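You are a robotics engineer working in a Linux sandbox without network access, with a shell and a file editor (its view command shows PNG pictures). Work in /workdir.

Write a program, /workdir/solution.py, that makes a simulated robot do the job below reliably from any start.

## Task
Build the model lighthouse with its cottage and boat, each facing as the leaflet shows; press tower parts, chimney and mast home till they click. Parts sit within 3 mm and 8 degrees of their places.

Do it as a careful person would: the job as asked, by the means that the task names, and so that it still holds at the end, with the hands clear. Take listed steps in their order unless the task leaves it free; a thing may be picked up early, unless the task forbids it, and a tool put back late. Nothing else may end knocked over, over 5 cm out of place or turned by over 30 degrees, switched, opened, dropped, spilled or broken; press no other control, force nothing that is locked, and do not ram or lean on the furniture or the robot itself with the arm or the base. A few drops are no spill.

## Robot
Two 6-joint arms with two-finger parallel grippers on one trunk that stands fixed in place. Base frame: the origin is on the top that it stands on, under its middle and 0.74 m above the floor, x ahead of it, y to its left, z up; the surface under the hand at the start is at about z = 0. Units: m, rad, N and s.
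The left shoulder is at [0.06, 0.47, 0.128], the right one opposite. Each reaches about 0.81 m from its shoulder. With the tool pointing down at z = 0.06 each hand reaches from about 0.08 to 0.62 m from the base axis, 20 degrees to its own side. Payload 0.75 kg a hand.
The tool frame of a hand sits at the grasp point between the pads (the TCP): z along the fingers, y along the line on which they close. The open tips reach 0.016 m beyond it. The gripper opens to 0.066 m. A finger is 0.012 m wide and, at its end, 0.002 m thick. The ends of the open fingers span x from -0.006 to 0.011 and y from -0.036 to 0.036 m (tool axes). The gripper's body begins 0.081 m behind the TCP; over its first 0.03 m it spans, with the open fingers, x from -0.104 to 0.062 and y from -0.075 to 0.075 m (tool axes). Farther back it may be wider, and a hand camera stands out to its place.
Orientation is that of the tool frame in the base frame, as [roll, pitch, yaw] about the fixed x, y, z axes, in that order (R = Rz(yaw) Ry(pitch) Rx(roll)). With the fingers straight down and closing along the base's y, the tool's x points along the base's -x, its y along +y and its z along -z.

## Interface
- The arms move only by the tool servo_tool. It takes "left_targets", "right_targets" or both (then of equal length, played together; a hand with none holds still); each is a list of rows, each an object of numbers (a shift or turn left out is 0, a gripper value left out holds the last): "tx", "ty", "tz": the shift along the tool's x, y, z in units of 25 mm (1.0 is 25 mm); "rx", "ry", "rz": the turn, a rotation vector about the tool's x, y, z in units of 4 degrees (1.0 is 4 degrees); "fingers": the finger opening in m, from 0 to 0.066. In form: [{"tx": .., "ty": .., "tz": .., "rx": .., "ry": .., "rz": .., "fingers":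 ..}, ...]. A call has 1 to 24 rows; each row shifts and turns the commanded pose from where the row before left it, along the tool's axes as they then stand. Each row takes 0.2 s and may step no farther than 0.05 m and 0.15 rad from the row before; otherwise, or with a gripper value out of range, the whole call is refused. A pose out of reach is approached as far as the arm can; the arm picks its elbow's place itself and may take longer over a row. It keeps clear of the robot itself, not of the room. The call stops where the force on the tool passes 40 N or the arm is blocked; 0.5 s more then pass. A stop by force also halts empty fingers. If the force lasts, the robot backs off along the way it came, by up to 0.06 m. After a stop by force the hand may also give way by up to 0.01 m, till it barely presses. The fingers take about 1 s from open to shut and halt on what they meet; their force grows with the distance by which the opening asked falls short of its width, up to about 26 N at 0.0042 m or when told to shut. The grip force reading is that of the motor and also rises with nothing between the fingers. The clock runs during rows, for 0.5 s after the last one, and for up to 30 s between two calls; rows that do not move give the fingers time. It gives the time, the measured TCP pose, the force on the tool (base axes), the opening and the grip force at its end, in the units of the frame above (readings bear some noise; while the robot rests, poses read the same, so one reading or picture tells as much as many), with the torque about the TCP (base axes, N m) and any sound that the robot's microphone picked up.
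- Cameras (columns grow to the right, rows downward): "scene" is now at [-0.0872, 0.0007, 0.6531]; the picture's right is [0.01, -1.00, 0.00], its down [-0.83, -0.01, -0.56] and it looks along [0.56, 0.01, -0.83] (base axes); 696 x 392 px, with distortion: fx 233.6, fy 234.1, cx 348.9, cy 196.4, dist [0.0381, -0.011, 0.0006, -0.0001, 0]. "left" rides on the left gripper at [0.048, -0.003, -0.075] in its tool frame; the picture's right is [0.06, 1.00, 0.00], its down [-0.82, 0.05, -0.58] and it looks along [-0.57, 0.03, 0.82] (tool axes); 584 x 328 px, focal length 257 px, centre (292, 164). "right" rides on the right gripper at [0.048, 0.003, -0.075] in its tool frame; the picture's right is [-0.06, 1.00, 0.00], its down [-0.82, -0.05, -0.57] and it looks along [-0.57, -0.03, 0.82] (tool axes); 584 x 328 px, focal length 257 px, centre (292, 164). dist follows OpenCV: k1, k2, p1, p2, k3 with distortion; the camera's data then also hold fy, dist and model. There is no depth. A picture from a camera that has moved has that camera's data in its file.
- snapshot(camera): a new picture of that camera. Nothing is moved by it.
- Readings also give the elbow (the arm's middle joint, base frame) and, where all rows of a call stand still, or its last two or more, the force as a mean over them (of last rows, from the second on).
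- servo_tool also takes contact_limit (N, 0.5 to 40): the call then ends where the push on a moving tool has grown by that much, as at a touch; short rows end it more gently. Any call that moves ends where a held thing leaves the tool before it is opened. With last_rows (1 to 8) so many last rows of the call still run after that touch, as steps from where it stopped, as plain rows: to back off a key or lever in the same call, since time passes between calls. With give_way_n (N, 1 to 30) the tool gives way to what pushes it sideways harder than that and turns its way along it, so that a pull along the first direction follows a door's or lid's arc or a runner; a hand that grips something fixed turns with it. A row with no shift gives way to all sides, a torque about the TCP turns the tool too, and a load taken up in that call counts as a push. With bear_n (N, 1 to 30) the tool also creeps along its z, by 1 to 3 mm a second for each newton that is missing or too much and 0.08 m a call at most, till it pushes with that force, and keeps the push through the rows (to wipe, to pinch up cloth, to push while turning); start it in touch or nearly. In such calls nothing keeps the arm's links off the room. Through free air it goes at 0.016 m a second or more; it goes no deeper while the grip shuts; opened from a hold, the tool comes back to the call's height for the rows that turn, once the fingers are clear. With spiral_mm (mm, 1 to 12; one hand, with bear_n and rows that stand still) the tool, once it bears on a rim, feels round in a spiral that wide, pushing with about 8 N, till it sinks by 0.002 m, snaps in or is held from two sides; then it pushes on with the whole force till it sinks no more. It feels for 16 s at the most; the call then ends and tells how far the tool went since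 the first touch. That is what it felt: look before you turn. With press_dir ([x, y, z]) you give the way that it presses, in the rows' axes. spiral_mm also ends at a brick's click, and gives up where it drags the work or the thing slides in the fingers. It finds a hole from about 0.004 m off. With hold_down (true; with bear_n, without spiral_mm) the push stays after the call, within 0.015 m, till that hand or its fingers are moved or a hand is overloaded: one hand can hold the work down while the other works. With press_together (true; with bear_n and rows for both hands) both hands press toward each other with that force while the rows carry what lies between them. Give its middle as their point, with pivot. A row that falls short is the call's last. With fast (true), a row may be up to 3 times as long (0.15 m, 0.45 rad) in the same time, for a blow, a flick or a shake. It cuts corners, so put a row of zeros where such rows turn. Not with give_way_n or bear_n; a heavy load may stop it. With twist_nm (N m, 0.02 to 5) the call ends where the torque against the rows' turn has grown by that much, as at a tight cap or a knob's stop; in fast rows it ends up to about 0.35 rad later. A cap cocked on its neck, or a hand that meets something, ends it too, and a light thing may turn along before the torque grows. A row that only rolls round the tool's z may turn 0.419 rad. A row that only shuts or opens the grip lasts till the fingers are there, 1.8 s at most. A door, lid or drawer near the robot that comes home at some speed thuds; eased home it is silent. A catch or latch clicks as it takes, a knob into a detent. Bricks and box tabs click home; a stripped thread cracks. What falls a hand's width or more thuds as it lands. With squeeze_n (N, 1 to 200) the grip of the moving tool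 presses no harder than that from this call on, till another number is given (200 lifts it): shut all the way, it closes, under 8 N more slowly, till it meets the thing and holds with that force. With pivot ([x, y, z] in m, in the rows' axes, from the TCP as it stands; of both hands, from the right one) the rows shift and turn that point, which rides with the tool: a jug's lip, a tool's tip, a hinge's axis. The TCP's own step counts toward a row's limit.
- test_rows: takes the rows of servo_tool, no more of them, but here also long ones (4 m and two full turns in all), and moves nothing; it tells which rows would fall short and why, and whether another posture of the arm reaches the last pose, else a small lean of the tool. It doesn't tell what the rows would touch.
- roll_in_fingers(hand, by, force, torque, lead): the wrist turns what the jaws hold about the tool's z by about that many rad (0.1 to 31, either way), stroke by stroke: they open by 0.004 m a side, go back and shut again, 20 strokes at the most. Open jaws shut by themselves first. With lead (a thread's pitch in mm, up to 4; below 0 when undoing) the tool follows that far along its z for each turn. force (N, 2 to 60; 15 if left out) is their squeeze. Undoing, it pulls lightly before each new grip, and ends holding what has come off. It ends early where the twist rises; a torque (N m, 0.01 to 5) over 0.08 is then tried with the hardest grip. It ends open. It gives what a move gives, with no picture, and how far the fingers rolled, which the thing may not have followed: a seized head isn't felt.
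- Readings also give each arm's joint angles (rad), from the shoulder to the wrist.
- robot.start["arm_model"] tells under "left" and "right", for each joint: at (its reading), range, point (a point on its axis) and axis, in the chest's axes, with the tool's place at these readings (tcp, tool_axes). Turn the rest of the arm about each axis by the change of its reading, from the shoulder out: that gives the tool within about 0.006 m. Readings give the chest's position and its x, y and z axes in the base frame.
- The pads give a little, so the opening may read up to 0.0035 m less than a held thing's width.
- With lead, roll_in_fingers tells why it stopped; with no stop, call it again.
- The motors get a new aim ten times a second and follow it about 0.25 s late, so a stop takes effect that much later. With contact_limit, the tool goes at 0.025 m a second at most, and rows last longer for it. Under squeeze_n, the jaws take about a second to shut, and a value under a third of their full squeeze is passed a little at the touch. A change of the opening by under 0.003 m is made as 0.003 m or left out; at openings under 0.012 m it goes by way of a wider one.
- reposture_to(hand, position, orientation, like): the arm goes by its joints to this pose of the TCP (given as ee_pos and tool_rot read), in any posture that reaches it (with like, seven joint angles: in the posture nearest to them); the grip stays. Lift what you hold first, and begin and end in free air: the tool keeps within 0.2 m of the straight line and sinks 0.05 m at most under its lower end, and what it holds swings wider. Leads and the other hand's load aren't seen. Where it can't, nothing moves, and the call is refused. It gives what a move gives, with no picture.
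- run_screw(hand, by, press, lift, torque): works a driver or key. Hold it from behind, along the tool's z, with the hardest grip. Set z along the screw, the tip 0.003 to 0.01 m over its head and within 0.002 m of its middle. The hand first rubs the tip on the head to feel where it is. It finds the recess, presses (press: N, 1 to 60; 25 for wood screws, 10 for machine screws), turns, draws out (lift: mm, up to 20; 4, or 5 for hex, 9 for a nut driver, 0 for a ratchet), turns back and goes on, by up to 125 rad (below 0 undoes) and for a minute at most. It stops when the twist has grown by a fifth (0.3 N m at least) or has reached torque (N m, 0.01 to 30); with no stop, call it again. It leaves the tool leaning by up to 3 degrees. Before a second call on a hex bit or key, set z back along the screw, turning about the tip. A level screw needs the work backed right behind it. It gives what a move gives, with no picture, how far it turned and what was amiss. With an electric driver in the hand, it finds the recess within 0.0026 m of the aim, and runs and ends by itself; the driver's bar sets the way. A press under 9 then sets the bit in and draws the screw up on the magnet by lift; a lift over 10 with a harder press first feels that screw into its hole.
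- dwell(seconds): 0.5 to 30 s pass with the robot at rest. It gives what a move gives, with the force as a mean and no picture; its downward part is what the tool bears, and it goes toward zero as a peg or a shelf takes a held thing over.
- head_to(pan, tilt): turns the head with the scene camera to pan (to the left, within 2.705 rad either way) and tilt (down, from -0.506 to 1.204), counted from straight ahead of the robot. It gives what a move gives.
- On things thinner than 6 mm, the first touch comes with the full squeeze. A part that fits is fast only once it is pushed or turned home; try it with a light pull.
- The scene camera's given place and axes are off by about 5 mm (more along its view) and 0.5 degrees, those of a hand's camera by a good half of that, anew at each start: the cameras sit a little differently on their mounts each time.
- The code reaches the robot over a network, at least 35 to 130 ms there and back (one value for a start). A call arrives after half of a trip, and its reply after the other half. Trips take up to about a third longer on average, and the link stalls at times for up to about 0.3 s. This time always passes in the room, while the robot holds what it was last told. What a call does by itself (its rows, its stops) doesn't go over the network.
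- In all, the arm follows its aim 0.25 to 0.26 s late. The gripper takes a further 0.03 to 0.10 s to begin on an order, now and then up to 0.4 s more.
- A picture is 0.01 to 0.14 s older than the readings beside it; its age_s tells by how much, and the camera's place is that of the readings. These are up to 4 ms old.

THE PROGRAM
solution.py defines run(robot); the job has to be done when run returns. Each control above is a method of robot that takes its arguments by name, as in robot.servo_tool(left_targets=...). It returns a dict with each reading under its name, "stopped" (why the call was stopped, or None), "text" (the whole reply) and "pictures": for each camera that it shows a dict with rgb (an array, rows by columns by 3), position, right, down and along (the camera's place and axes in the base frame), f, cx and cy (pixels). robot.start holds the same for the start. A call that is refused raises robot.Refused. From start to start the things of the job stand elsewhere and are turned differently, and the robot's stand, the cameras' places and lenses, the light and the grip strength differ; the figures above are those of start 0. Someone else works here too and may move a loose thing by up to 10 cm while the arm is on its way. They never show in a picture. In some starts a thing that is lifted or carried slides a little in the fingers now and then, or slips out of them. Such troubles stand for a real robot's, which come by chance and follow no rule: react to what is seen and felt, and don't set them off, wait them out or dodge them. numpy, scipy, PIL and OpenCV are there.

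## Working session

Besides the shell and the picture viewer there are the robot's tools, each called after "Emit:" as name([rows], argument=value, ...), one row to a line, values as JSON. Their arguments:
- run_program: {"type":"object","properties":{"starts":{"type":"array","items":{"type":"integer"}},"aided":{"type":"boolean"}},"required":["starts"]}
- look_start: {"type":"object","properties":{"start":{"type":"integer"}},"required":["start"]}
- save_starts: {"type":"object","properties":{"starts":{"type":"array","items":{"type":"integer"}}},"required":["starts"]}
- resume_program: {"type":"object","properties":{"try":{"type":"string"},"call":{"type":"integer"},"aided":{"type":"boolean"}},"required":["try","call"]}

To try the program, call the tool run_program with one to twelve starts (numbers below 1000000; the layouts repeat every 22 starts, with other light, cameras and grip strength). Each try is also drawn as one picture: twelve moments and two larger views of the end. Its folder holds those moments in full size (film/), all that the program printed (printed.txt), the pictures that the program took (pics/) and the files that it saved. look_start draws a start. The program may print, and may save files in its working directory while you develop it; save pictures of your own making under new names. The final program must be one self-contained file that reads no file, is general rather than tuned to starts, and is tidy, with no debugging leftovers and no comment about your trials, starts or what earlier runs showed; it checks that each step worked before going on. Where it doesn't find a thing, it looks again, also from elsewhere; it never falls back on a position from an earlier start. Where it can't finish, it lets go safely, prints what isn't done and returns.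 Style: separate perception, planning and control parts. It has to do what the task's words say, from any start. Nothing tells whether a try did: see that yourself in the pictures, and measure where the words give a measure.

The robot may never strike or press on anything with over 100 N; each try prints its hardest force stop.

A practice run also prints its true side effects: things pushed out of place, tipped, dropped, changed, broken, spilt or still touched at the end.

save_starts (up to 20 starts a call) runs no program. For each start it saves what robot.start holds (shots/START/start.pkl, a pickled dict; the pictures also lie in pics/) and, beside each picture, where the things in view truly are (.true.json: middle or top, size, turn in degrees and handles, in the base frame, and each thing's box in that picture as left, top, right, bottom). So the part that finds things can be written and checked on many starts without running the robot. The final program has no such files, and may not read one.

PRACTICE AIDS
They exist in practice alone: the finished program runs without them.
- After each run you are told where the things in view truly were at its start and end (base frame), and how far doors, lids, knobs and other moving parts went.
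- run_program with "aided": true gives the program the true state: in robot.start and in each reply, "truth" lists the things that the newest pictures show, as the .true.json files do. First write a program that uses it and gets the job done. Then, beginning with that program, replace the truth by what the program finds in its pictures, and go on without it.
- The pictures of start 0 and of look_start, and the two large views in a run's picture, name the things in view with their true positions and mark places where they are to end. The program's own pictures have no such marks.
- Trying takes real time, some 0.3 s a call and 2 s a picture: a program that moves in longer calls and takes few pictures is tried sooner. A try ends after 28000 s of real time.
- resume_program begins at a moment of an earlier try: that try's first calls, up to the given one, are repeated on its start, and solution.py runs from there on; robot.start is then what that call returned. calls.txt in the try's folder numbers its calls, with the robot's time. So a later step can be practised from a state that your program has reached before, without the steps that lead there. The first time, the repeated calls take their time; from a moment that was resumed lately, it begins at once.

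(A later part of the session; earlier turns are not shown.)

```bash
cd /workdir && cat src/60_room.py src/64_holds.py
```

```text
# ======================================================================================
# Planning: what is in the way
# ======================================================================================

FAR = 0.04    # wider gaps aren't told apart
LEEWAY = np.array([0.1, 0.07, 0.1, 0.2, 0.08, 0.2])    # plans keep so far from the limits of the joints

# Balls that fill the links of an arm: x, y, z and radius
UPPER_BALLS = np.array([(0, 0, z, 28) for z in (100, 140, 180, 220, 255)] + [(0, 0, 290, 48), (60, 0, 300, 56)]) * MM
FORE_BALLS = np.array([(0, 0, 55, 45), (0, 0, 105, 34), (0, 0, 150, 34), (0, 0, 200, 38), (0, 0, 250, 38), (0, 0, 300, 42)]) * MM
HAND_BALLS = np.array([(0, 0, -165, 40), (0, 0, -130, 40), (-82, 0, -115, 32), (-50, 0, -122, 30)] + [
    (x, y * side, z, radius) for x, y, z, radius in ((46, 9, -90, 20), (0, 22, -105, 32), (0, 57, -98, 26))
    for side in (1, -1)]) * MM
FINGER_BALLS = np.array([(2.5 + x * side, y, z, radius) for side in (1, -1) for x, y, z, radius in (
    (5, 1, 15, 1), (5, 2, 9, 2.5), (5.5, 3.5, 0, 4), (6, 5.5, -12, 6), (7, 8, -27, 9), (8, 11, -45, 12), (8, 14, -65, 16))]) * MM


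def hand_balls(opening):
    finger = FINGER_BALLS + (0, opening / 2, 0, 0)
    return np.vstack([HAND_BALLS, finger, finger * (1, -1, 1, 1)])


@lru_cache
def piece_balls(kind):
    points = kind.mesh.scatter(50)[0]
    return np.c_[points, np.full(len(points), 0.15 * kind.mesh.radius)]


def carried(pose, balls):
    centres = apply(pose, balls[:, :3])
    return np.concatenate([centres, np.broadcast_to(balls[:, 3:], centres.shape[:-1] + (1,))], -1)


def arm_balls(tool, joints, hand):
    """The balls of an arm at these joint readings; hand are those that ride with the tool."""
    return np.concatenate([carried(link, balls) for link, balls in zip(tool.links_at(joints), (UPPER_BALLS, FORE_BALLS, hand))], -2)


def arm_solids(tool):
    upper, fore, hand = tool.links_at(tool.joints)
    return [block(70, 90, 0, 335, pose=upper), block(84, 100, -45, 340, radius=40, pose=fore),
            block(170, 150, -170, -70, (-20, 0), 40, hand), block(40, 100, -70, 18, pose=hand)]


class Room:
    """Everything that one arm has to keep clear of."""

    def __init__(self, world, without=(), arm=None):
        self.ground, self.groups = world.ground, []
        for thing in world.present():
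            if thing not in without:
                self.add([(thing.placed() @ pose, half, radius) for pose, half, radius in thing.kind.solids])
        for shoulder in SHOULDER.values():
            self.add([drum(110, 0, 90, shoulder[:2] / MM)])
        if arm is not None:
            self.add(arm_solids(world.tools[arm]))

    def add(self, solids):
        middles = np.array([pose[:3, 3] for pose, _, _ in solids])
        extents = np.array([np.abs(pose[:3, :3]) @ half for pose, half, _ in solids])
        self.groups.append(((middles - extents).min(0), (middles + extents).max(0),
                            [(inverse(pose), half, radius) for pose, half, radius in solids]))

    def gaps(self, balls):
        """How far each ball is from the nearest obstacle."""
        points, radii = balls[..., :3].reshape(-1, 3), balls[..., 3].ravel()
        distances = np.minimum(self.ground.distance(points), FAR + radii)
        lows, highs = points.T - distances, points.T + distances
        for low, high, solids in self.groups:
            near = np.flatnonzero(((highs > low[:, None]) & (lows < high[:, None])).all(0))
            for to_solid, half, radius in solids if len(near) else ():
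                outside = np.abs(apply(to_solid, points[near])) - half
                beside = norm(np.maximum(outside[:, :2] + radius, 0)) - radius
                distances[near] = np.minimum(distances[near], np.hypot(np.maximum(beside, 0), np.maximum(outside[:, 2], 0)))
        return (distances - radii).reshape(balls.shape[:-1])


def riding_balls(world, side):
    """The balls of a hand as it is now, and of what it holds."""
    held = [carried(thing.pose, piece_balls(thing.kind)) for thing in world.held(side)]
    return np.vstack([hand_balls(world.openings[side]), *held])


def shortfall(value, wanted, span):
    return (np.maximum(wanted - value, 0) / span) ** 2


def strain(joints):
    """How awkward a posture is; infinite where it is too near the limits."""
    cost = (shortfall(joints[..., 2], 0.95, 0.3) + shortfall(joints[..., 4], 0.65, 0.25) + shortfall(-joints[..., 4], -1.7, 0.3)
            + 0.15 * joints[..., 3] ** 2 + 0.05 * joints[..., 5] ** 2)
    return np.where(((joints > LOWEST + LEEWAY) & (joints < HIGHEST - LEEWAY)).all(-1), cost, np.inf)


# ======================================================================================
# Planning: paths
# ======================================================================================

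TRAVEL = np.array([0.5, 0.5, 0.4, 0.2, 0.2, 0.1])    # about so far the hand moves with each radian of a joint


def between(start, end, step=0.012):
    return np.linspace(start, end, int(np.abs(end - start) @ TRAVEL / step) + 2)


def plan_path(world, side, goal, margin=0.02):
    """Joint angles to go through to reach the goal. The margin is kept except close to both ends."""
    tool, room, hand = world.tools[side], Room(world, world.held(side), OTHER[side]), riding_balls(world, side)
    ends = arm_balls(tool, np.array([tool.joints, goal]), hand)
    end_gaps = room.gaps(ends)

    def free(path):
        balls = arm_balls(tool, path, hand)
        needed = (end_gaps[:, None] + 0.25 * norm(balls[..., :3] - ends[:, None, :, :3])).min(0)
        return (room.gaps(balls) > np.minimum(needed, margin) - 2 * MM).all(1)

    if free(between(tool.joints, goal)).all():
        return [goal]
    random = np.random.default_rng(0)
    for scatter in (0.5, 1, 2):
        nodes = tool.joints + np.clip(random.uniform(-0.3, 1.3, (150, 1)), 0, 1) * (goal - tool.joints)
        nodes += scatter * random.random((150, 1)) * random.normal((0, -0.6, 0.2, 0, 0, 0), (0.25, 0.4, 0.5, 0.3, 0.4, 0.2), (150, 6))
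        nodes = np.vstack([tool.joints, goal, nodes[within_range(nodes) & free(nodes)][:70]])
        lengths, checked = norm((nodes[:, None] - nodes) * TRAVEL) + 0.03, set()
        for _ in range(400):
            total, next_node = dijkstra(lengths, indices=1, return_predecessors=True)
            if np.isinf(total[0]):
                break
            route = [0]
            while route[-1] != 1:
                route.append(next_node[route[-1]])
            for a, b in zip(route, route[1:]):
                if (a, b) not in checked and not free(between(nodes[a], nodes[b])).all():
                    lengths[a, b] = lengths[b, a] = np.inf
                    break
                checked.add((a, b))
            else:
                return list(nodes[route[1:]])
    if margin > 0.008:
        return plan_path(world, side, goal, margin / 2)
    raise Trouble(f"there is no free path for the {side} arm")


# ======================================================================================
# Planning: viewpoints
# ======================================================================================

CLEAR_RAY = np.array([-0.42, 0, 0.907])    # in the tool frame: along it the hand's camera looks out between open fingertips


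def plan_view(world, sides, target, distance, merit, margin=0.025):
    """The arm and the joint angles for a look at a target; merit rates lines of sight. None if there is no way."""
    azimuths, leans = np.meshgrid(np.arange(0, 360, 15) * DEG, np.arange(-40, 56, 7.5) * DEG)
    rotations = np.tile(leaning(azimuths.ravel(), leans.ravel()), (3, 1, 1))
    scales = np.repeat([1, 1.25, 1.6], azimuths.size)
    sights = rotations @ CLEAR_RAY
    eyes = target - sights * (distance * scales)[:, None]
    best = (np.inf, None)
    for side in sides:
        tool, room = world.tools[side], Room(world, world.held(side), OTHER[side] if world.held(OTHER[side]) else None)
        joints = tool.joints_for(frame(eyes - rotations @ world.mounts[side][:3, 3], rotations))
        cost = 0.3 * strain(joints) + 2 * (scales - 1) - merit(sights) + 0.5 * norm((joints - tool.joints) * TRAVEL)
        fit = np.flatnonzero(np.isfinite(cost))
        if len(fit):
            clear = room.gaps(arm_balls(tool, joints[fit], riding_balls(world, side))).min(1) > margin
            line = np.linspace(eyes[fit], target - sights[fit] * 0.06, 16, axis=1)
            hidden = room.gaps(np.pad(line, ((0, 0), (0, 0), (0, 1)), constant_values=0.008)).min(1) < 0
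            cost = np.where(clear, cost[fit] + 3 * hidden, np.inf)
            if cost.min() < best[0]:
                best = (cost.min(), (side, joints[fit[cost.argmin()]]))
    return best[1]
# ======================================================================================
# Planning: grasps and regrasps
# ======================================================================================

STIFFNESS = np.array([50, 370, 330, 40, 145, 40])   # of the joints, in N m / rad
PAD = np.array([2.5, 0, 16]) * MM                   # the middle of the fingers' ends in the tool frame
TIP_CORNERS = PAD + np.array([(-6, 0, 0), (6, 0, 0)]) * MM
CARRYING_LEAN, PRESSING_LEAN = 62 * DEG, 92 * DEG   # so far the fingers may lean from straight down
REGRASP = 4                                         # the cost of one more move


@dataclass(eq=False)
class Hold:
    """A way to grip a piece."""
    tool: np.ndarray        # in the piece's frame
    contact: np.ndarray     # likewise, midway between the pads
    width: float
    exact: bool             # the piece stays as it is when the fingers close
    cost: float


def level_from_above(upward, lean=CARRYING_LEAN):
    """Whether a tool points down enough and closes level; upward is the vertical in the tool's frame."""
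    return (upward[..., 2] < -np.cos(lean)) & (np.abs(upward[..., 1]) < 0.14)


def hold_at(contact, rotation, bite, resting):
    """The tool's pose with a contact so far behind the fingertips, raised to keep them off the ground in all resting poses."""
    tool = frame(contact - rotation @ (PAD - UP * bite), rotation)
    for rest in resting:
        if level_from_above(rest[2, :3] @ rotation):
            tool = shifted(tool, rest[2, :3] * max(2.2 * MM - apply(rest @ tool, TIP_CORNERS)[:, 2].min(), 0))
    return tool


@lru_cache
def exact_holds(kind):
    resting = [pose for rest in rests(kind) for pose in (spun(kind, rest) if abs(rest[2, 2]) < 0.97 else [rest])]
    return [Hold(hold_at(np.array(contact) * MM, rotation, bite * MM, resting), np.array(contact) * MM, width * MM, True, cost)
            for cost, grips in ((0, kind.grips), (2.5, kind.spare_grips)) for azimuth, width, contact, bite in grips
            for rotation in leaning(azimuth * DEG, np.arange(-180, 180, 5) * DEG)]


def pinches(kind, pose):
    """Rough holds from all round, in the middle and at the near end, good enough to shift a piece on the ground."""
    pose, middle = spun(kind, pose)[0], np.array(kind.grips[0][2]) * MM
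    rest, hull = shifted(pose, -UP * apply(pose, kind.mesh.hull)[:, 2].min()), kind.mesh.hull - middle
    holds = []
    for azimuth in np.arange(0, 360, 10) * DEG:
        ahead, across = turn(2, azimuth).T[:2] @ pose[:3, :3]
        width, near = 2 * np.abs(hull @ across).max(), (hull @ ahead).min() + 0.015
        for shift in ([0, near] if near < -0.005 else [0]) if width < WIDE_OPEN - 0.006 else []:
            contact = middle + shift * ahead
            holds += [Hold(hold_at(contact, rotation, 3 * MM, [rest]), contact, width, False, 1.5 - 60 * shift)
                      for rotation in pose[:3, :3].T @ leaning(azimuth, np.array([0, 20, 35, 42, 47, 50, 53, 56]) * DEG)]
    return holds


def opening_for(width, fitting=False):
    return min(width + (0.009 if fitting else 0.016), WIDE_OPEN)


def approach(kind, tool, fitting):
    """The shifts from a tool's pose at a piece to the station just over it, and to the one clear of it."""
    back = -tool[..., :3, 2]
    sideways = back[..., 2:] < np.cos(CARRYING_LEAN + 0.5 * DEG)
    over = np.where(sideways, 0.03 * back, UP * ((kind.rise + 14) if fitting else 20) * MM)
    return over, over + np.where(sideways | fitting, 0.04 * back, 0.025 * back + 0.03 * UP)


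def yielding(side, joints, force):
    """How far the joints give under a force that the fingertips exert."""
    matrix = jacobian(side, joints)
    torque = np.cross(forward(side, joints)[..., :3, :3] @ (PAD / 2), force)
    return ((matrix[..., :3, :] * force[:, None]).sum(-2) + (matrix[..., 3:, :] * torque[..., None]).sum(-2)) / STIFFNESS


def spun(kind, pose):
    """The poses of a piece that differ from this one only by its symmetry, as far as they suit a level grip."""
    if not kind.round:
        return pose @ frame(rotation=turn(2, np.arange(kind.fold) * 2 * np.pi / kind.fold))
    angles = np.arange(0, 360, 10) * DEG if abs(pose[2, 2]) > 0.97 else np.arctan2(pose[2, 1], pose[2, 0]) + np.array([0, np.pi])
    poses = pose @ frame(rotation=turn(2, angles))
    if kind.reversible and pose[2, 2] < 0.97:
        return np.r_[poses, poses @ frame(2 * kind.mesh.middle, turn(1, np.pi))]
    return poses


@dataclass
class Move:
    """One arm takes a piece from where it is and puts it elsewhere."""
    thing: Thing
    side: str
    hold: Hold
    source: np.ndarray      # the poses of the piece; a round one is turned about its axis to suit the hold
    target: np.ndarray
    final: bool             # the target is its seat


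class Station:
    """A place where a piece is picked up or put down, fitted or only pressed, with the cost for each arm and hold."""

    def __init__(self, world, thing, holds, pose, fitting=False, pressing=False):
        self.world, self.thing, self.holds, self.checked = world, thing, holds, False
        self.fitting, self.pressing = fitting, pressing
        self.poses = spun(thing.kind, pose)
        held, exact = np.array([hold.tool for hold in holds]), np.array([hold.exact for hold in holds])
        as_it_lies = (self.poses[:, 2, :3] @ spun(thing.kind, thing.placed())[0, 2, :3] > 0.99) & (not fitting)
        level = level_from_above(self.poses[:, 2, :3] @ held[:, :3, :3], PRESSING_LEAN if pressing else CARRYING_LEAN)
        self.hold, self.spin = np.nonzero(level & (exact[:, None] | as_it_lies))
        self.tools = self.poses[self.spin] @ held[self.hold]
        self.shifts = [0 * UP, *approach(thing.kind, self.tools, fitting)]
        self.joints = {side: np.array([world.tools[side].joints_for(shifted(self.tools, shift)) for shift in self.shifts])
                       for side in SIDES}
        self.costs = {side: self.posture_costs(side) + np.array([hold.cost for hold in holds])[self.hold] for side in SIDES}

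    def posture_costs(self, side):
        joints = self.joints[side]
        lean = np.arctan2(-self.tools[:, 2, 0], -self.tools[:, 2, 2])
        cost = strain(joints).max(0) + np.where(np.ptp(joints, axis=0).max(1) < 0.9, 0, np.inf)
        if self.pressing:
            cost += (lean / (50 * DEG)) ** 2 + 2 * (lean > CARRYING_LEAN)
        else:
            cost += ((lean - 22 * DEG) / ((30 if self.fitting else 50) * DEG)) ** 2
        if (self.fitting or self.pressing) and self.thing.kind.clicks:
            cost += (norm(yielding(side, joints[0], -20 * UP)) / 0.045) ** 2
        return np.where(np.isfinite(cost), cost, np.inf)

    def check(self, least=0.0):
        """Adds the cost of coming close to other things; gaps under the least aren't allowed."""
        room, widths = Room(self.world, without=[self.thing]), np.array([hold.width for hold in self.holds])[self.hold].round(3)
        for side in SIDES:
            for width in np.unique(widths[np.isfinite(self.costs[side])]):
                some = np.flatnonzero(np.isfinite(self.costs[side]) & (widths == width))
                joints = self.joints[side][:, some]
                hand = np.vstack([hand_balls(opening_for(width, self.fitting)), hand_balls(width)[len(HAND_BALLS):]])
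                balls = arm_balls(self.world.tools[side], np.r_[joints, [joints[1:].mean(0)]], hand)
                gaps = room.gaps(balls).min(0)
                wanted = 3 * MM + 0.35 * balls[0, ..., 3]
                lifted = carried(shifted(self.poses[self.spin[some]], self.shifts[2][some]), piece_balls(self.thing.kind))
                load = FAR if self.pressing else room.gaps(lifted).min(1)
                self.costs[side][some] += np.where((gaps.min(1) > least) & (load > 0), shortfall(gaps, wanted, wanted).sum(1)
                                                   + shortfall(load, 0.015, 0.015), np.inf)
        self.checked = True

    def table(self):
        """The least cost for each arm and hold."""
        table = np.full((2, len(self.holds)), np.inf)
        for row, side in zip(table, SIDES):
            np.minimum.at(row, self.hold, self.costs[side])
        return table.ravel()

    def pose_for(self, side, hold):
        return self.poses[self.spin[np.where(self.hold == hold, self.costs[side], np.inf).argmin()]]


def free_spots(world, thing, count=14):
    """Level places on the table and the trays, spread over the arms' reach, where a piece can be put with room around it."""
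    places, radius = ground_grid(0.01), thing.kind.mesh.radius
    reaches = np.array([norm((places - SHOULDER[side])[:, :2]) for side in SIDES])
    keep = world.ground.firm(places, radius + 0.04) & (reaches.min(0) > 0.33) & (reaches.min(0) < 0.7)
    places, shared = places[keep], reaches.max(0)[keep] < 0.72
    places[:, 2] = world.floor(places)
    room = Room(world, without=[thing])
    ring = np.c_[turn(2, np.arange(12) * 30 * DEG)[:, 0] * (radius + 0.008), np.full(12, MM)]
    even = room.gaps(carried(frame(places + 0.008 * UP), np.r_[ring, ring * (0.5, 0.5, 1, 1)])).min(1) > 0.006
    even &= np.ptp(world.floor((places[:, None] + ring[:, :3]).reshape(-1, 3)).reshape(len(places), -1), axis=1) == 0
    even &= places[:, 2] < SEA_TOP * MM / 2
    places, shared = places[even], shared[even]
    space = room.gaps(carried(frame(places + 0.03 * UP), ring * (1.5, 1.5, 1, 0))).mean(1)
    spots, apart = [], np.full(len(places), 0.15)
    while len(spots) < count and len(places) and apart.max() > 0.02:
        spots.append(places[(apart * (1 + shared) * space ** 2).argmax()])
        apart = np.minimum(apart, norm(places - spots[-1]))
    return spots


def spare_stations(world, thing, holds, resting, suitable=lambda spot: True):
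    return [Station(world, thing, holds, shifted(pose, spot)) for spot in filter(suitable, free_spots(world, thing))
            for rest in resting for pose in orientations(thing.kind, rest, 30)]


def nearest_rest(kind, pose):
    """The resting pose that has the same side down as this pose."""
    return max(rests(kind), key=lambda rest: -abs(rest[2, 2] - pose[2, 2]) if kind.round else rest[2, :3] @ pose[2, :3])


def first_move(source, ways, goals, penalties=0):
    """The cost and the first move of the cheapest chain from the source, maybe by way of other stations, to one of the goals."""
    stations = [source, *ways, *goals]
    tables = np.array([station.table() for station in stations]) + penalties
    while True:
        to_go = np.where(np.arange(len(stations)) > len(ways), 0, np.inf)
        for _ in range(4):
            to_go = np.minimum(to_go, REGRASP + (tables + (tables + to_go[:, None]).min(0)).min(1))
        if np.isinf(to_go[0]):
            return np.inf, None
        holds, chain, onward = [], [0], (tables + to_go[:, None]).min(0)
        while to_go[chain[-1]]:
            holds.append((tables[chain[-1]] + onward).argmin())
            chain.append((tables[:, holds[-1]] + to_go).argmin())
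        unchecked = [index for index in chain if not stations[index].checked]
        if not unchecked:
            side, hold = divmod(holds[0], len(source.holds))
            side, target = SIDES[side], stations[chain[1]]
            return to_go[0], Move(source.thing, side, source.holds[hold], source.pose_for(side, hold),
                                  target.pose_for(side, hold), target.fitting)
        for index in unchecked:
            stations[index].check()
            tables[index] = stations[index].table() + penalties


def shunned(holds, failed):
    """Extra costs for the holds that are like those of moves that have failed."""
    axes = np.array([hold.tool[:3, 2] for hold in holds])
    costs = np.zeros((len(SIDES), len(holds)))
    for move in failed:
        costs[SIDES.index(move.side)] += 1.5 * (axes @ move.hold.tool[:3, 2] > 0.99)
    return costs.ravel()


def stable_rests(kind):
    """The resting poses in which a piece can be left; the beacon stands upright only in its holder."""
    return rests(kind)[1:2] if kind.stand == "holder" else [
        rest for rest in rests(kind) if (np.abs(np.abs(rest[2, :3]).max() - 1) < 0.01 and not (kind.lathed and rest[2, 2] < -0.9))]


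def move_to_seat(world, thing, failed):
    """The next move that brings a piece toward its seat: straight there, or to another place if no one hold does well.

    A piece whose facing matters is first stood up, so that it can be seen.
    """
    kind, pose, holds = thing.kind, thing.placed(), exact_holds(thing.kind)

    def goals():
        if kind.facings > 1 and not thing.upright() and not world.on_peg(thing):
            return spare_stations(world, thing, holds, rests(kind)[:1])
        return [Station(world, thing, holds, world.seat(kind), True)]

    cost, move = first_move(Station(world, thing, holds, pose), [], goals(), shunned(holds, failed))
    if cost < 2 * REGRASP + 3 or world.on_peg(thing):
        return move
    holds, resting = holds + pinches(kind, pose), stable_rests(kind)
    ways = spare_stations(world, thing, holds, resting[:1] if thing.upright() else resting)
    return first_move(Station(world, thing, holds, pose), ways, goals(), shunned(holds, failed))[1]


def move_aside(world, thing, place):
    """A move that takes a piece well away from a place."""
    holds = exact_holds(thing.kind)
    goals = spare_stations(world, thing, holds, [nearest_rest(thing.kind, thing.placed())], lambda spot: norm(spot - place) > 0.24)
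    return first_move(Station(world, thing, holds, thing.placed()), [], goals)[1]


def plan_move(world, thing, failed=()):
    """The next move for a piece; if it can't be reached, one that takes a loose piece out of the way."""
    move, place = move_to_seat(world, thing, failed), thing.middle()
    for other in world.near(place, 0.22):
        if move is None and other is not thing and other.kind.on and other.parent is None:
            other.lost = True
            helps = move_to_seat(world, thing, failed) is not None
            other.lost = False
            move = move_aside(world, other, place) if helps else None
    if move is None:
        raise Trouble(f"no arm can bring the {thing.name} to its place")
    return move


def plan_press(world, thing, failed=()):
    """A grip on a piece that is on its peg; from the side if other pieces stand on it."""
    holds = exact_holds(thing.kind)
    station = Station(world, thing, holds, thing.placed(), pressing=True)
    station.check()
    costs = station.table() + shunned(holds, failed)
    if np.isinf(costs.min()):
        raise Trouble(f"no arm can get at the {thing.name} to press it")
    side, hold = divmod(costs.argmin(), len(holds))
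    pose = station.pose_for(SIDES[side], hold)
    return Move(thing, SIDES[side], holds[hold], pose, pose, True)


def plan_onward(world, move, seat):
    """The rest of a move, with the piece just as the fingers now have it: to its seat if wanted and possible, else to the ground."""
    thing, side = move.thing, move.side
    hold = Hold(inverse(thing.pose), move.hold.contact, move.hold.width, True, 0)
    for resting in [None] * seat + [stable_rests(thing.kind)[:1], rests(thing.kind), [thing.placed()]]:
        stations = [Station(world, thing, [hold], world.seat(thing.kind), True)] if resting is None else spare_stations(
            world, thing, [hold], [lying(thing.kind, -rest[2, :3]) for rest in resting])
        for station in stations:
            station.check(-3 * MM)
        best = min(stations, key=lambda station: station.costs[side].min(initial=np.inf), default=None)
        if best and np.isfinite(best.costs[side].min(initial=np.inf)):
            return Move(thing, side, hold, move.source, best.pose_for(side, 0), best.fitting)
    raise Trouble(f"there is no place to put the {thing.name} down")
```

```bash
cd /workdir && cat src/58_search.py; cat dev/x_trace.py; cat dev/x5.py; cat dev/x9.py; cat dev/t42.py; cat dev/rp.py; cat dev/ed.py
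```

```text
# ======================================================================================
# Perception: finding things whose place isn't known
# ======================================================================================

@dataclass(eq=False)
class Guess:
    kind: Kind
    pose: np.ndarray
    score: float
    level: bool = True    # it lies on level ground

    def doubt(self, shift, angle):
        return resting_doubt(self.kind, self.pose, shift, angle) if self.level else spread(shift + MM, angle)


def resting_doubt(kind, pose, shift, angle):
    """The covariance of a pose on level ground."""
    spins = kind.round and abs(pose[2, 2]) > 0.99
    return spread((shift, shift, 0.4 * MM), (0.15 * DEG, 0.15 * DEG, 0.1 * DEG if spins else angle))


def orientations(kind, rest, step):
    """A resting pose turned all round, with the piece's middle over the origin."""
    rest = shifted(rest, -apply(rest, kind.mesh.middle) * (1, 1, 0))
    upright = abs(rest[2, 2]) > 0.99
    angles = [0] if kind.round and upright else np.arange(0, 360 / (kind.fold if upright else 1 + kind.reversible), step)
    return frame(rotation=turn(2, np.array(angles) * DEG)) @ rest


def sampled(view, mask, seen, materials):
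    """For points in a camera's frame: how much they look like the materials, and how much that counts."""
    index = np.clip(np.rint(view.project(seen)), 0, view.size - 1).astype(int)
    weight = mask[index[..., 1], index[..., 0]] / np.maximum(norm(seen), 0.2) ** 2
    return view.likeness()[materials, index[..., 1], index[..., 0]], weight


def paint_scores(views, masks, mesh, pose, places):
    """How well the colours agree with a body in this pose, shifted to each of the places."""
    points, normals, paint = mesh.scatter(60)
    points, normals = apply(pose, points), normals @ pose[:3, :3].T
    total, weight = np.zeros(len(places)), np.full(len(places), 8.0)
    for view, mask in zip(views, masks):
        seen = apply(inverse(view.pose), places)[:, None] + points @ view.pose[:3, :3]
        likeness, shown = sampled(view, mask, seen, paint)
        shown *= np.maximum(-(unit(seen) * (normals @ view.pose[:3, :3])).sum(-1), 0)
        total += (shown * likeness).sum(1)
        weight += shown.sum(1)
    return total / weight


def blob_scores(views, masks, mesh, middles):
    """How much a small body's main colour shows at these points, and how much around them."""
    main = np.bincount(mesh.paint, mesh.areas).argmax()
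    ring = turn(2, np.arange(6) * 60 * DEG)[:, 0] * (1.2 * mesh.radius + 3 * MM)
    totals, weights = np.zeros((2, len(middles))), np.ones((2, len(middles)))
    for view, mask in zip(views, masks):
        seen = apply(inverse(view.pose), middles)
        likeness, shown = sampled(view, mask, seen, main)
        totals[0] += likeness * shown
        weights[0] += shown
        some = np.flatnonzero(shown)
        likeness, shown = sampled(view, mask, seen[some, None] + ring, main)
        totals[1, some] += (likeness * shown).sum(1)
        weights[1, some] += shown.sum(1)
    return totals / weights


def colour_peaks(world, views, masks, kind, poses, allowed, count):
    """The places on the ground where the colours suit a piece best, each as a score and the poses that suit it."""
    mesh, small = kind.mesh, not kind.large
    places = ground_grid(np.clip(mesh.radius / 8, 2.5 * MM, 20 * MM))
    places = places[allowed(places)]
    around = np.zeros(len(places))
    if small:
        places[:, 2] = world.floor(places)
        within, around = blob_scores(views, masks, mesh, places + apply(poses[0], mesh.middle))
        order = np.argsort(around - within)[:1200]
        order = order[within[order] - around[order] > 0.1]
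        places, around = places[order], around[order]
    if not len(places):
        return []
    scores, peaks = np.array([paint_scores(views, masks, mesh, pose, places) for pose in poses]) - 0.7 * around, []
    while len(peaks) < count and scores.max() > 0.15:
        near = norm(places - places[scores.max(0).argmax()]) < 0.8 * mesh.radius + 5 * MM
        local = np.where(near, scores, 0)
        best = [index for index in np.argsort(-local.max(1))[:8 if small else None] if local[index].max() > 0.75 * local.max()]
        peaks.append((local.max(), [shifted(poses[index], places[local[index].argmax()]) for index in best]))
        scores[:, near] = 0
    return peaks


def appraise(world, views, kind, poses, level):
    """Fits a piece from rough poses at one place, and judges it by edges and colours in all views."""
    others, mesh = world.bodies(), kind.mesh
    outlines = [(view, view.outline([(mesh, poses[0])] + others)) for view in views]
    weights = {view: outline.share ** 2 * np.sqrt(len(outline.points) * outline.gap)
               for view, outline in outlines if outline is not None and outline.share > 0.25}
    ranked = sorted(weights, key=weights.get, reverse=True)[:3]
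    guesses = [Guess(kind, pose, 0.0, level) for pose in poses]
    for rank, view in enumerate(ranked):
        for guess in guesses:
            bodies = [(mesh, guess.pose)] + others
            outline = view.outline(bodies)
            doubt = guess.doubt(3 * MM, 3 * DEG) if rank else guess.doubt(3 * MM + mesh.radius / 10, 9 * DEG)
            fit = None if outline is None else register(view, bodies, doubt, outline)
            if fit is not None:
                merit = fit.quality * np.sqrt(colour_match(view, [(mesh, fit.pose)] + others))
                guess.score += merit * weights[view] / sum(weights[view] for view in ranked)
                guess.pose = guess.pose if rank else fit.pose
        guesses = sorted(guesses, key=lambda guess: -guess.score)[:3]
    return guesses[0]


def guess_places(world, views, kind, resting, allowed, count=3, level=True):
    """The best few explanations of the views by a piece in one of these resting poses."""
    grounds = ("tray", "island") if kind.on and kind.name in world.things else ("tray",)
    known = [apply(thing.placed(), thing.kind.mesh.hull) for thing in world.present() if thing.kind.name not in grounds]
    masks = [view.usable & ~view.cover(known) for view in views]
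    peaks = [peak for rest in resting for peak in colour_peaks(world, views, masks, kind, orientations(kind, rest, 20), allowed, count)]
    guesses = [appraise(world, views, kind, poses, level) for _, poses in sorted(peaks, key=lambda peak: -peak[0])[:14]]
    return sorted(guesses, key=lambda guess: -guess.score)


def footprint(kind, pose):
    return cv2.convexHull(apply(pose, kind.mesh.hull)[:, :2].astype("f4") / MM)


def clashes(guess, thing):
    """Whether a guess takes up the ground that a known thing of its own sort stands on."""
    if thing.parent is not None or not (thing.kind.large if guess.kind.large else thing.kind.on):
        return False
    a, b = footprint(guess.kind, guess.pose), footprint(thing.kind, thing.placed())
    return cv2.intersectConvexConvex(a, b)[0] > 0.3 * min(cv2.contourArea(a), cv2.contourArea(b))


def first_rests(kind):
    """How a piece is laid out at first: upright, and one that tips easily also on its side."""
    return [shifted(rests(kind)[0], UP * 3 * MM * (kind.stand == "holder"))] + rests(kind)[1:] * (kind.name == "chimney")


def enter(world, guess):
    return world.put(guess.kind.name, guess.kind, guess.pose, guess.doubt(2 * MM, 5 * DEG), world.things["island"])


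def identify(world, views, resting, allowed, thresholds):
    """Enters the missing pieces that the views show, the clearest first. Gives them with their scores."""
    scores = {}
    for least in thresholds:
        guesses = [guess for kind in PARTS if not world.knows(kind.name)
                   for guess in guess_places(world, views, kind, resting(kind), lambda places: allowed(kind, places))]
        for guess in sorted(guesses, key=lambda guess: -guess.score):
            if guess.score > least and not world.knows(guess.kind.name) and not any(clashes(guess, thing) for thing in world.present()):
                scores[enter(world, guess)] = guess.score
    return scores


def recognise(world, views, thing, place):
    """Settles from close views how a piece lies at a place, trying the likely ways first. It is lost if it isn't there."""
    kind, thing.lost, best = thing.kind, True, Guess(thing.kind, None, 0.42)
    ways = [(first_rests(kind), True), (rests(kind), True), (tumbles(kind), False)]
    for resting, level in ways if len(views) > 1 else ways[:1]:
        guesses = guess_places(world, views, kind, resting, lambda places: norm((places - place)[:, :2]) < 0.03, 2, level)
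        if guesses and guesses[0].score > best.score + 0.03:
            best = guesses[0]
        if best.score > 0.68:
            break
    if best.pose is not None:
        enter(world, best)
    return best.score


def facings(world, views, thing):
    """The poses in which a piece shows much the same outline, and how well the colours in the views suit each."""
    kind, pose, others = thing.kind, thing.placed(), world.bodies(thing)
    poses = pose @ frame(rotation=turn(2, np.arange(kind.facings) * 2 * np.pi / kind.facings))
    scores = np.zeros(len(poses))
    for view in views:
        grids = [interior(view, [(kind.mesh, pose)] + others, 500) for pose in poses[[0, len(poses) // 2]]]
        pixels = np.vstack([grid[0] for grid in grids])
        if len(pixels) > 20:
            odds = np.log(np.array([likelihood(view.lookup(view.tones(), pixels), material) for material in range(len(MATERIALS))]) + 3)
            odds[0] = odds[:3].max(0)
            paints = np.array([view.cast([(kind.mesh, pose)], pixels)[2] for pose in poses])
            scores += odds[paints, np.arange(len(pixels))].sum(1) * grids[0][2] / 2
    return poses, scores - scores.max()
# tracing wrapper round the real program: log.txt (details), short prints, overlay pictures v###.jpg, checkpoints ck####.pkl
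exec(open('/workdir/dev/aid.py').read())
import sys,pickle,time,traceback,os,io
LOG=open('log.txt','w',buffering=1)
def log(*a): print(*a,file=LOG)
CAP=globals().get('CAP',1700); CAP_S=globals().get('CAP_S',4000); T0=time.time(); RESUME=globals().get('RESUME'); HOOK=globals().get('HOOK'); FIX=globals().get('FIX')
class Spy:
    def __init__(s,robot):
        s.robot,s.start,s.Refused,s.truth,s.n,s.log=robot,robot.start,robot.Refused,{},0,[]; s.see(robot.start)
    def see(s,r):
        for t in r.get('truth') or []:
            if t['name'] in TRUE: s.truth[TRUE[t['name']]]=dict(t,n=s.n)
    def __getattr__(s,name):
        def call(**kw):
            if s.n>CAP or time.time()-T0>CAP_S: raise SystemError('dev cap')
            try: r=getattr(s.robot,name)(**kw)
            except s.Refused as e: log('REFUSED',s.n,name,e); s.log.append((name,kw,None)); raise
            s.n+=1; s.see(r); s.log.append((name,kw,{k:v for k,v in r.items() if k!='text'} if KEEP else None))
            if r.get('stopped') or r.get('heard'): log('  !!',s.n,(r.get('stopped') or '')[:150],r.get('heard',''))
            return r
        return call
KEEP=True; SPY=None
class Pk(pickle.Pickler):
    def persistent_id(s,o):
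        if isinstance(o,Kind): return 'kind:'+o.name
        if isinstance(o,Spy): return 'robot:'
        if isinstance(o,type) and globals().get(o.__name__) is o and o.__name__ not in('Counter','Rotation'): return 'class:'+o.__name__
class Upk(pickle.Unpickler):
    def persistent_load(s,p):
        a,b=p.split(':'); return KINDS[b] if a=='kind' else SPY if a=='robot' else globals()[b]
def checkpoint(job):
    with open('ck%04d.pkl'%SPY.n,'wb') as f: Pk(f).dump(job)
def short(n): return n if ' ' not in n else ''.join(x[0] for x in n.split())
def wrap_method(cls,name,before=None,after=None):
    f=getattr(cls,name)
    def g(self,*a,**k):
        if before: before(self,*a,**k)
        r=f(self,*a,**k)
        if after: after(self,r,*a,**k)
        return r
    setattr(cls,name,g)
def true_rel(w,name):
    """error of the estimate, judged from the island"""
    T=SPY.truth
    if name not in T or T[name]['n']!=SPY.n or 'island' not in T: return ''
    k=KINDS[name]; P=inverse(w.things['island'].placed())@w.things[name].placed(); Q=inverse(true_pose(T['island']))
    e=apply(P,k.mesh.middle)-apply(Q,T[name]['centre'])
    if isinstance(w.things[name].parent,Tool) and k.on!='island' and k.on in T and T[k.on]['n']==SPY.n and w.things[k.on].home:
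        e=e-(apply(inverse(w.things['island'].placed()),w.things[k.on].middle())-apply(Q,T[k.on]['centre']))
    return ' err[%s]'%' '.join('%.1f'%v for v in true_pose(T['island'])[:3,:3]@e/MM)+(' yaw %.0f'%np.degrees(wrap(heading(P)-heading(Q)-T[name]['yaw']*DEG)))*(not k.round)+' tilt %d/%.0f'%(T[name]['tilt'],np.degrees(np.arccos(np.clip(P[2,2],-1,1))))
FOCUS=[None]
def after_look(s,shot,arm,things,shifted=()):
    w=s.world; f=FOCUS[0]
    log('  look',SPY.n,arm.side[0],' '.join('%s %.2f%s'%(short(k)[:5],v,'!'*(w.things[k] in shot.absent)) for k,v in shot.qualities.items()),true_rel(w,f.name) if f is not None and not f.lost else '')
    B=w.bodies(); cv2.imwrite('v%04d.jpg'%SPY.n,label(draw(shot.view,B,[i for i,t in enumerate(w.present()) if t.name in shot.qualities],s=1.5),'%d %s'%(SPY.n,f.name if f else '')),[1,88])
wrap_method(Scout,'look',after=after_look)
def state(arm,tag):
    r=arm.reply; s=arm.side; f=FOCUS[0]; w=arm.world; x=''
    if f is not None and f.parent is arm.tool and w.knows(f.kind.on):
        m=w.misfit(f); d=m[:3]/MM
        if norm(d)<60: x=' rel[%.1f %.1f %.1f] tilt %.1f'%(*d,norm(m[3:5])/DEG)
    log('   ',SPY.n,tag,'e[%.1f %.1f %.1f]'%tuple(arm.error()/MM),'lag',' '.join('%d'%v for v in (arm.commanded()-arm.tool.joints)*1e3),'F %.0f %.0f %.0f'%tuple(r[s+'_contact_force']),'op %.1f'%(r[s+'_opening']/MM),x)
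wrap_method(Arm,'creep',after=lambda a,r,*x,**k:state(a,'creep' if k.get('upright',True) else 'lower'))
wrap_method(Arm,'command_to',after=lambda a,r,*x:state(a,'cmd') if sys._getframe(2).f_code.co_name not in('creep','send') else 0)
wrap_method(Arm,'grip',after=lambda a,r,*x:state(a,'grip'))
wrap_method(Arm,'travel',after=lambda a,r,*x:state(a,'travel'))
def begin(tag):
    def f(h,*a):
        FOCUS[0]=h.thing; m=h.move; T=(m.source if tag=='pick' else m.target)@m.hold.tool
        log('==',SPY.n,tag,h.thing.name,m.side,'exact' if m.hold.exact else 'pinch','w%.0f'%(m.hold.width/MM),'lean %.0f'%np.degrees(np.arctan2(-T[2,0],-T[2,2])),'at',T[:3,3].round(3),'q',h.arm.tool.joints_for(T).round(2))
    return f
for nm in('grasp','fit','set_down'): wrap_method(Handler,nm,before=begin('pick' if nm=='grasp' else nm))
wrap_method(Handler,'back_off',before=lambda h:log('==',SPY.n,'back off'))
wrap_method(Handler,'press',after=lambda h,r,*a:log('  pressed',r))
wrap_method(World,'sits',after=lambda w,r,t,*a:0 if a else log('  sits',t.name,r,six(w.misfit(t))))
wrap_method(Scout,'accept',before=lambda s,t:log('  accept',six(s.world.misfit(t)),'owed',s.world.undone(t)))
def ins(s,t): FOCUS[0]=t; log('==',SPY.n,'inspect',t.name)
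wrap_method(Scout,'inspect',before=ins,after=lambda s,r,t:log('  examined',t.examined,six(s.world.misfit(t))))
wrap_method(Stroke,'push',after=lambda s,r,f,b:state(s.arm,('press%d' if sys._getframe(2).f_code.co_name=='press' else 'lower%d')%f))
wrap_method(Stroke,'lift',after=lambda s,r,f:state(s.arm,'lift'))
def ex(s,t,*a): FOCUS[0]=t; log('==',SPY.n,'examine',t.name,t.middle().round(3))
wrap_method(Scout,'examine',before=ex,after=lambda s,r,t,*a:log('  examined',t.examined,true_rel(s.world,t.name) if t.examined else ''))
def se(s,*a):
    m=[k.name for k in PARTS if not s.world.knows(k.name)]
    if m: log('==',SPY.n,'search',m)
wrap_method(Scout,'search',before=se)
wrap_method(Scout,'survey_table',before=lambda s:log('==',SPY.n,'survey_table'))
wrap_method(Job,'step',before=lambda j,k:checkpoint(j))
wrap_method(Job,'press_again',before=lambda j,t,m:log('==',SPY.n,'press again',t.name,m))
wrap_method(Scout,'review',before=lambda s:log('==',SPY.n,'review'))
_identify=identify
def identify(*a):
    r=_identify(*a); log('  identified',' '.join('%s %.2f'%(short(t.name),v) for t,v in r.items())); return r
_recognise=recognise
def recognise(w,v,t,p):
    r=_recognise(w,v,t,p); log('  recognised %.2f'%r,not t.lost); return r
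_facings=facings
def facings(*a):
    P,sc=_facings(*a); far=np.abs(wrap((np.arange(len(sc))-sc.argmax())*2*np.pi/len(sc)))>.22; log('  facings best',sc.argmax(),'margin %.0f'%-sc[far].max()); return P,sc
_init=Trouble.__init__
def init(self,*a): _init(self,*a); log('TROUBLE',SPY.n,str(self)[:200])
Trouble.__init__=init
if RESUME:
    def _resume(job,robot):
        job.__dict__.update(Upk(open('/workdir/runs/%s/ck%04d.pkl'%RESUME,'rb')).load().__dict__); SPY.n=RESUME[1]; job.prepare=lambda:job.__dict__.pop('prepare'); FIX and FIX(job)
    Job.__init__=_resume
if HOOK: HOOK()
_run=run
def run(robot):
    global SPY
    SPY=Spy(robot); t=time.time()
    try: _run(SPY)
    except Exception: log(traceback.format_exc()); print(traceback.format_exc()[-300:])
    finally:
        print('calls',SPY.n,'real %.0f'%(time.time()-t))
        if KEEP: pickle.dump((SPY.start,SPY.log),open('log.pkl','wb'))
CAP=1900; CAP_S=6000
exec(open('/workdir/dev/x_trace.py').read())
# how hard does the unclicked ring have to be pressed?
RESUME=('029_start3',336); CAP=700; CAP_S=1500
def HOOK():
    def press(self,most):
        stroke,start=Stroke(self.arm),self.miss(); stroke.stay,last=self.arm.tool.joints+LAG_RESTING,start
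        with suppress(Trouble):
            for force in range(3,49,3):
                for _ in range(4):
                    if self.world.clicked(self.thing): return
                    stroke.push(force,force+1); now=self.miss()
                    sunk,aside,last=last[2]-now[2],(now-start)*(1,1,0),now
                    if now[2]<-6*MM: return
                    stroke.steer(-sunk*UP-.7*unit(aside)*max(norm(aside)-.3*MM,0))
                    if norm(aside)<1.2*MM and sunk<1.5*MM: break
    Handler.press=press
    def exp(job):
        w=job.world; k=KINDS['narrow white ring']; job.step(k)
        if w.undone()>0: job.attempt(job.press_again,w.things[k.name],48)
    Job.build=exp
exec(open('/workdir/dev/x_trace.py').read())
"""in-hand cases: fit from the grasp pose, constrained and free. usage: t42.py kind [show]"""
exec(open('/workdir/dev/lib.py').read())
CASES=[c for f in sorted(glob.glob('/tmp/rp/*.pkl')) for c in pickle.load(open(f,'rb'))]
def setup(c):
    v=View(c['pic']); v.pose=c['cam']; v.usable=np.unpackbits(c['usable']).reshape(v.usable.shape)>0
    return v,KINDS[c['kind']],c['tool']@c['grasp'],[(KINDS[n].mesh,P) for n,P in c['others']]
def slipcov(c,P,shift,angle):
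    T=c['tool']; R=np.kron(np.eye(2),T[:3,:3]); L=lever(P[:3,3]-apply(T,PAD/2))@R
    return L@spread((shift,.1*shift,shift),(angle/5,angle,angle/5))@L.T
def fitit(c,v,k,P,others,cov):
    B=[(k.mesh,P)]+others; o=v.outline(B)
    if o is None: return None
    prior=cov+v.bias(k.mesh,P,o); f=register(v,B,prior,o)
    return f
def rel(c,P,Q,k):
    T=c['tool'][:3,:3].T; a=np.cross(P[:3,2],Q[:3,2])
    return '[%s | %s]'%(' '.join('%4.1f'%x for x in T@(apply(Q,k.mesh.middle)-apply(P,k.mesh.middle))/MM),' '.join('%3.0f'%x for x in np.degrees(np.arcsin(np.clip(T@a,-1,1)))))
if __name__=='__main__':
  ims=[]
  for c in CASES:
    if c['kind'] not in sys.argv[1].split(','): continue
    v,k,P,others=setup(c); tight=spread(.5*MM,1*DEG)
    F=[fitit(c,v,k,P,others,tight+x) for x in (0,slipcov(c,P,3*MM,7*DEG),slipcov(c,P,6*MM,18*DEG))]
    t=c['true']; tl=lambda Q:np.degrees(np.arccos(np.clip(abs(Q[2,2]),-1,1)))
    print(c['run'][-1],c['n'],c['k'],'true %2d grasp %2.0f'%(min(t['tilt'],180-t['tilt']),tl(P)),' '.join('%.2f %s t%2.0f'%(f.quality,rel(c,P,f.pose,k),tl(f.pose)) if f else 'None' for f in F))
    if len(sys.argv)>2 and str(c['n']) in sys.argv[2].split(','):
        f=max(F,key=lambda f:f.quality if f else 0); m=v.pixels(apply(P,k.mesh.middle)[None])[0]; h=int(k.mesh.radius*257/norm(P[:3,3]-v.pose[:3,3])*1.3)+8
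        ims.append(label(draw(v,[(k.mesh,f.pose)]+others,[0],s=180/h,crop=(m[0]-h,m[1]-h,2*h,2*h)),'%d'%c['n']))
  if ims: sheet(ims,4)
"""exact offline replay of a run with its own code; dumps the in-hand looks. usage: rp.py run"""
import sys,os,pickle,re
run_=sys.argv[1]; os.makedirs('/tmp/rp/'+run_,exist_ok=True); os.chdir('/tmp/rp/'+run_)
text=open(f'/workdir/runs/{run_}/solution.py').read()
exec(compile(text,'sol','exec'))
KEEP=False
class Replay:
    class Refused(Exception): pass
    def __init__(s):
        s.start,s.log=pickle.load(open(f'/workdir/runs/{run_}/log.pkl','rb')); s.i=0
    def __getattr__(s,name):
        if name[0]=='_': raise AttributeError(name)
        def call(**kw):
            if s.i>=len(s.log): raise EOFError
            n,_,r=s.log[s.i]; assert n==name,(s.i,n,name); s.i+=1
            if r is None: raise s.Refused()
            s.last=r; return dict(r,text='')
        return call
R=Replay(); cases=[]; G={}
def held(h,r): G.update(pose=h.thing.pose.copy(),n=SPY.n,k=0)
wrap_method(Handler,'take_hold',after=held)
_sight=World.sight
def sight(w,shot,thing,slack=None):
    if isinstance(thing.parent,Tool) and thing.name not in shot.qualities:
        cam=w.cameras[shot.side]; pic=R.last['pictures'][shot.side]; tool=thing.parent.placed()
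        cases.append(dict(run=run_,n=SPY.n,kind=thing.name,pic=pic,usable=np.packbits(shot.view.usable),cam=cam.placed(),tool=tool,grasp=G['pose'],now=thing.pose.copy(),k=G['k'],n0=G['n'],
            others=[(t.kind.name,t.placed()) for t in w.present() if t is not thing],doubt=w.belief.doubt(thing,cam),true=SPY.truth.get(thing.name),opening=w.openings[shot.side])); G['k']+=1
    return _sight(w,shot,thing,slack)
World.sight=sight
cv2.imwrite=lambda *a:0
try: run(R)
except BaseException as e: print('ended',repr(e)[:100])
pickle.dump(cases,open(f'/tmp/rp/{run_}.pkl','wb')); print(run_,len(cases),R.i,len(R.log))
def sub(path,old,new,n=1):
    path='/workdir/'+(path if '/' in path else [f'src/{f}' for f in __import__('os').listdir('/workdir/src') if f.startswith(path)][0])
    s=open(path).read(); assert s.count(old)==n,(path,old,s.count(old)); open(path,'w').write(s.replace(old,new))
def between(path,start,end,new):
    path='/workdir/'+(path if '/' in path else [f'src/{f}' for f in __import__('os').listdir('/workdir/src') if f.startswith(path)][0])
    s=open(path).read(); assert s.count(start)==1,(start,s.count(start)); a=s.index(start); b=len(s) if end is None else s.index(end,a+1); open(path,'w').write(s[:a]+new+s[b:])
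```

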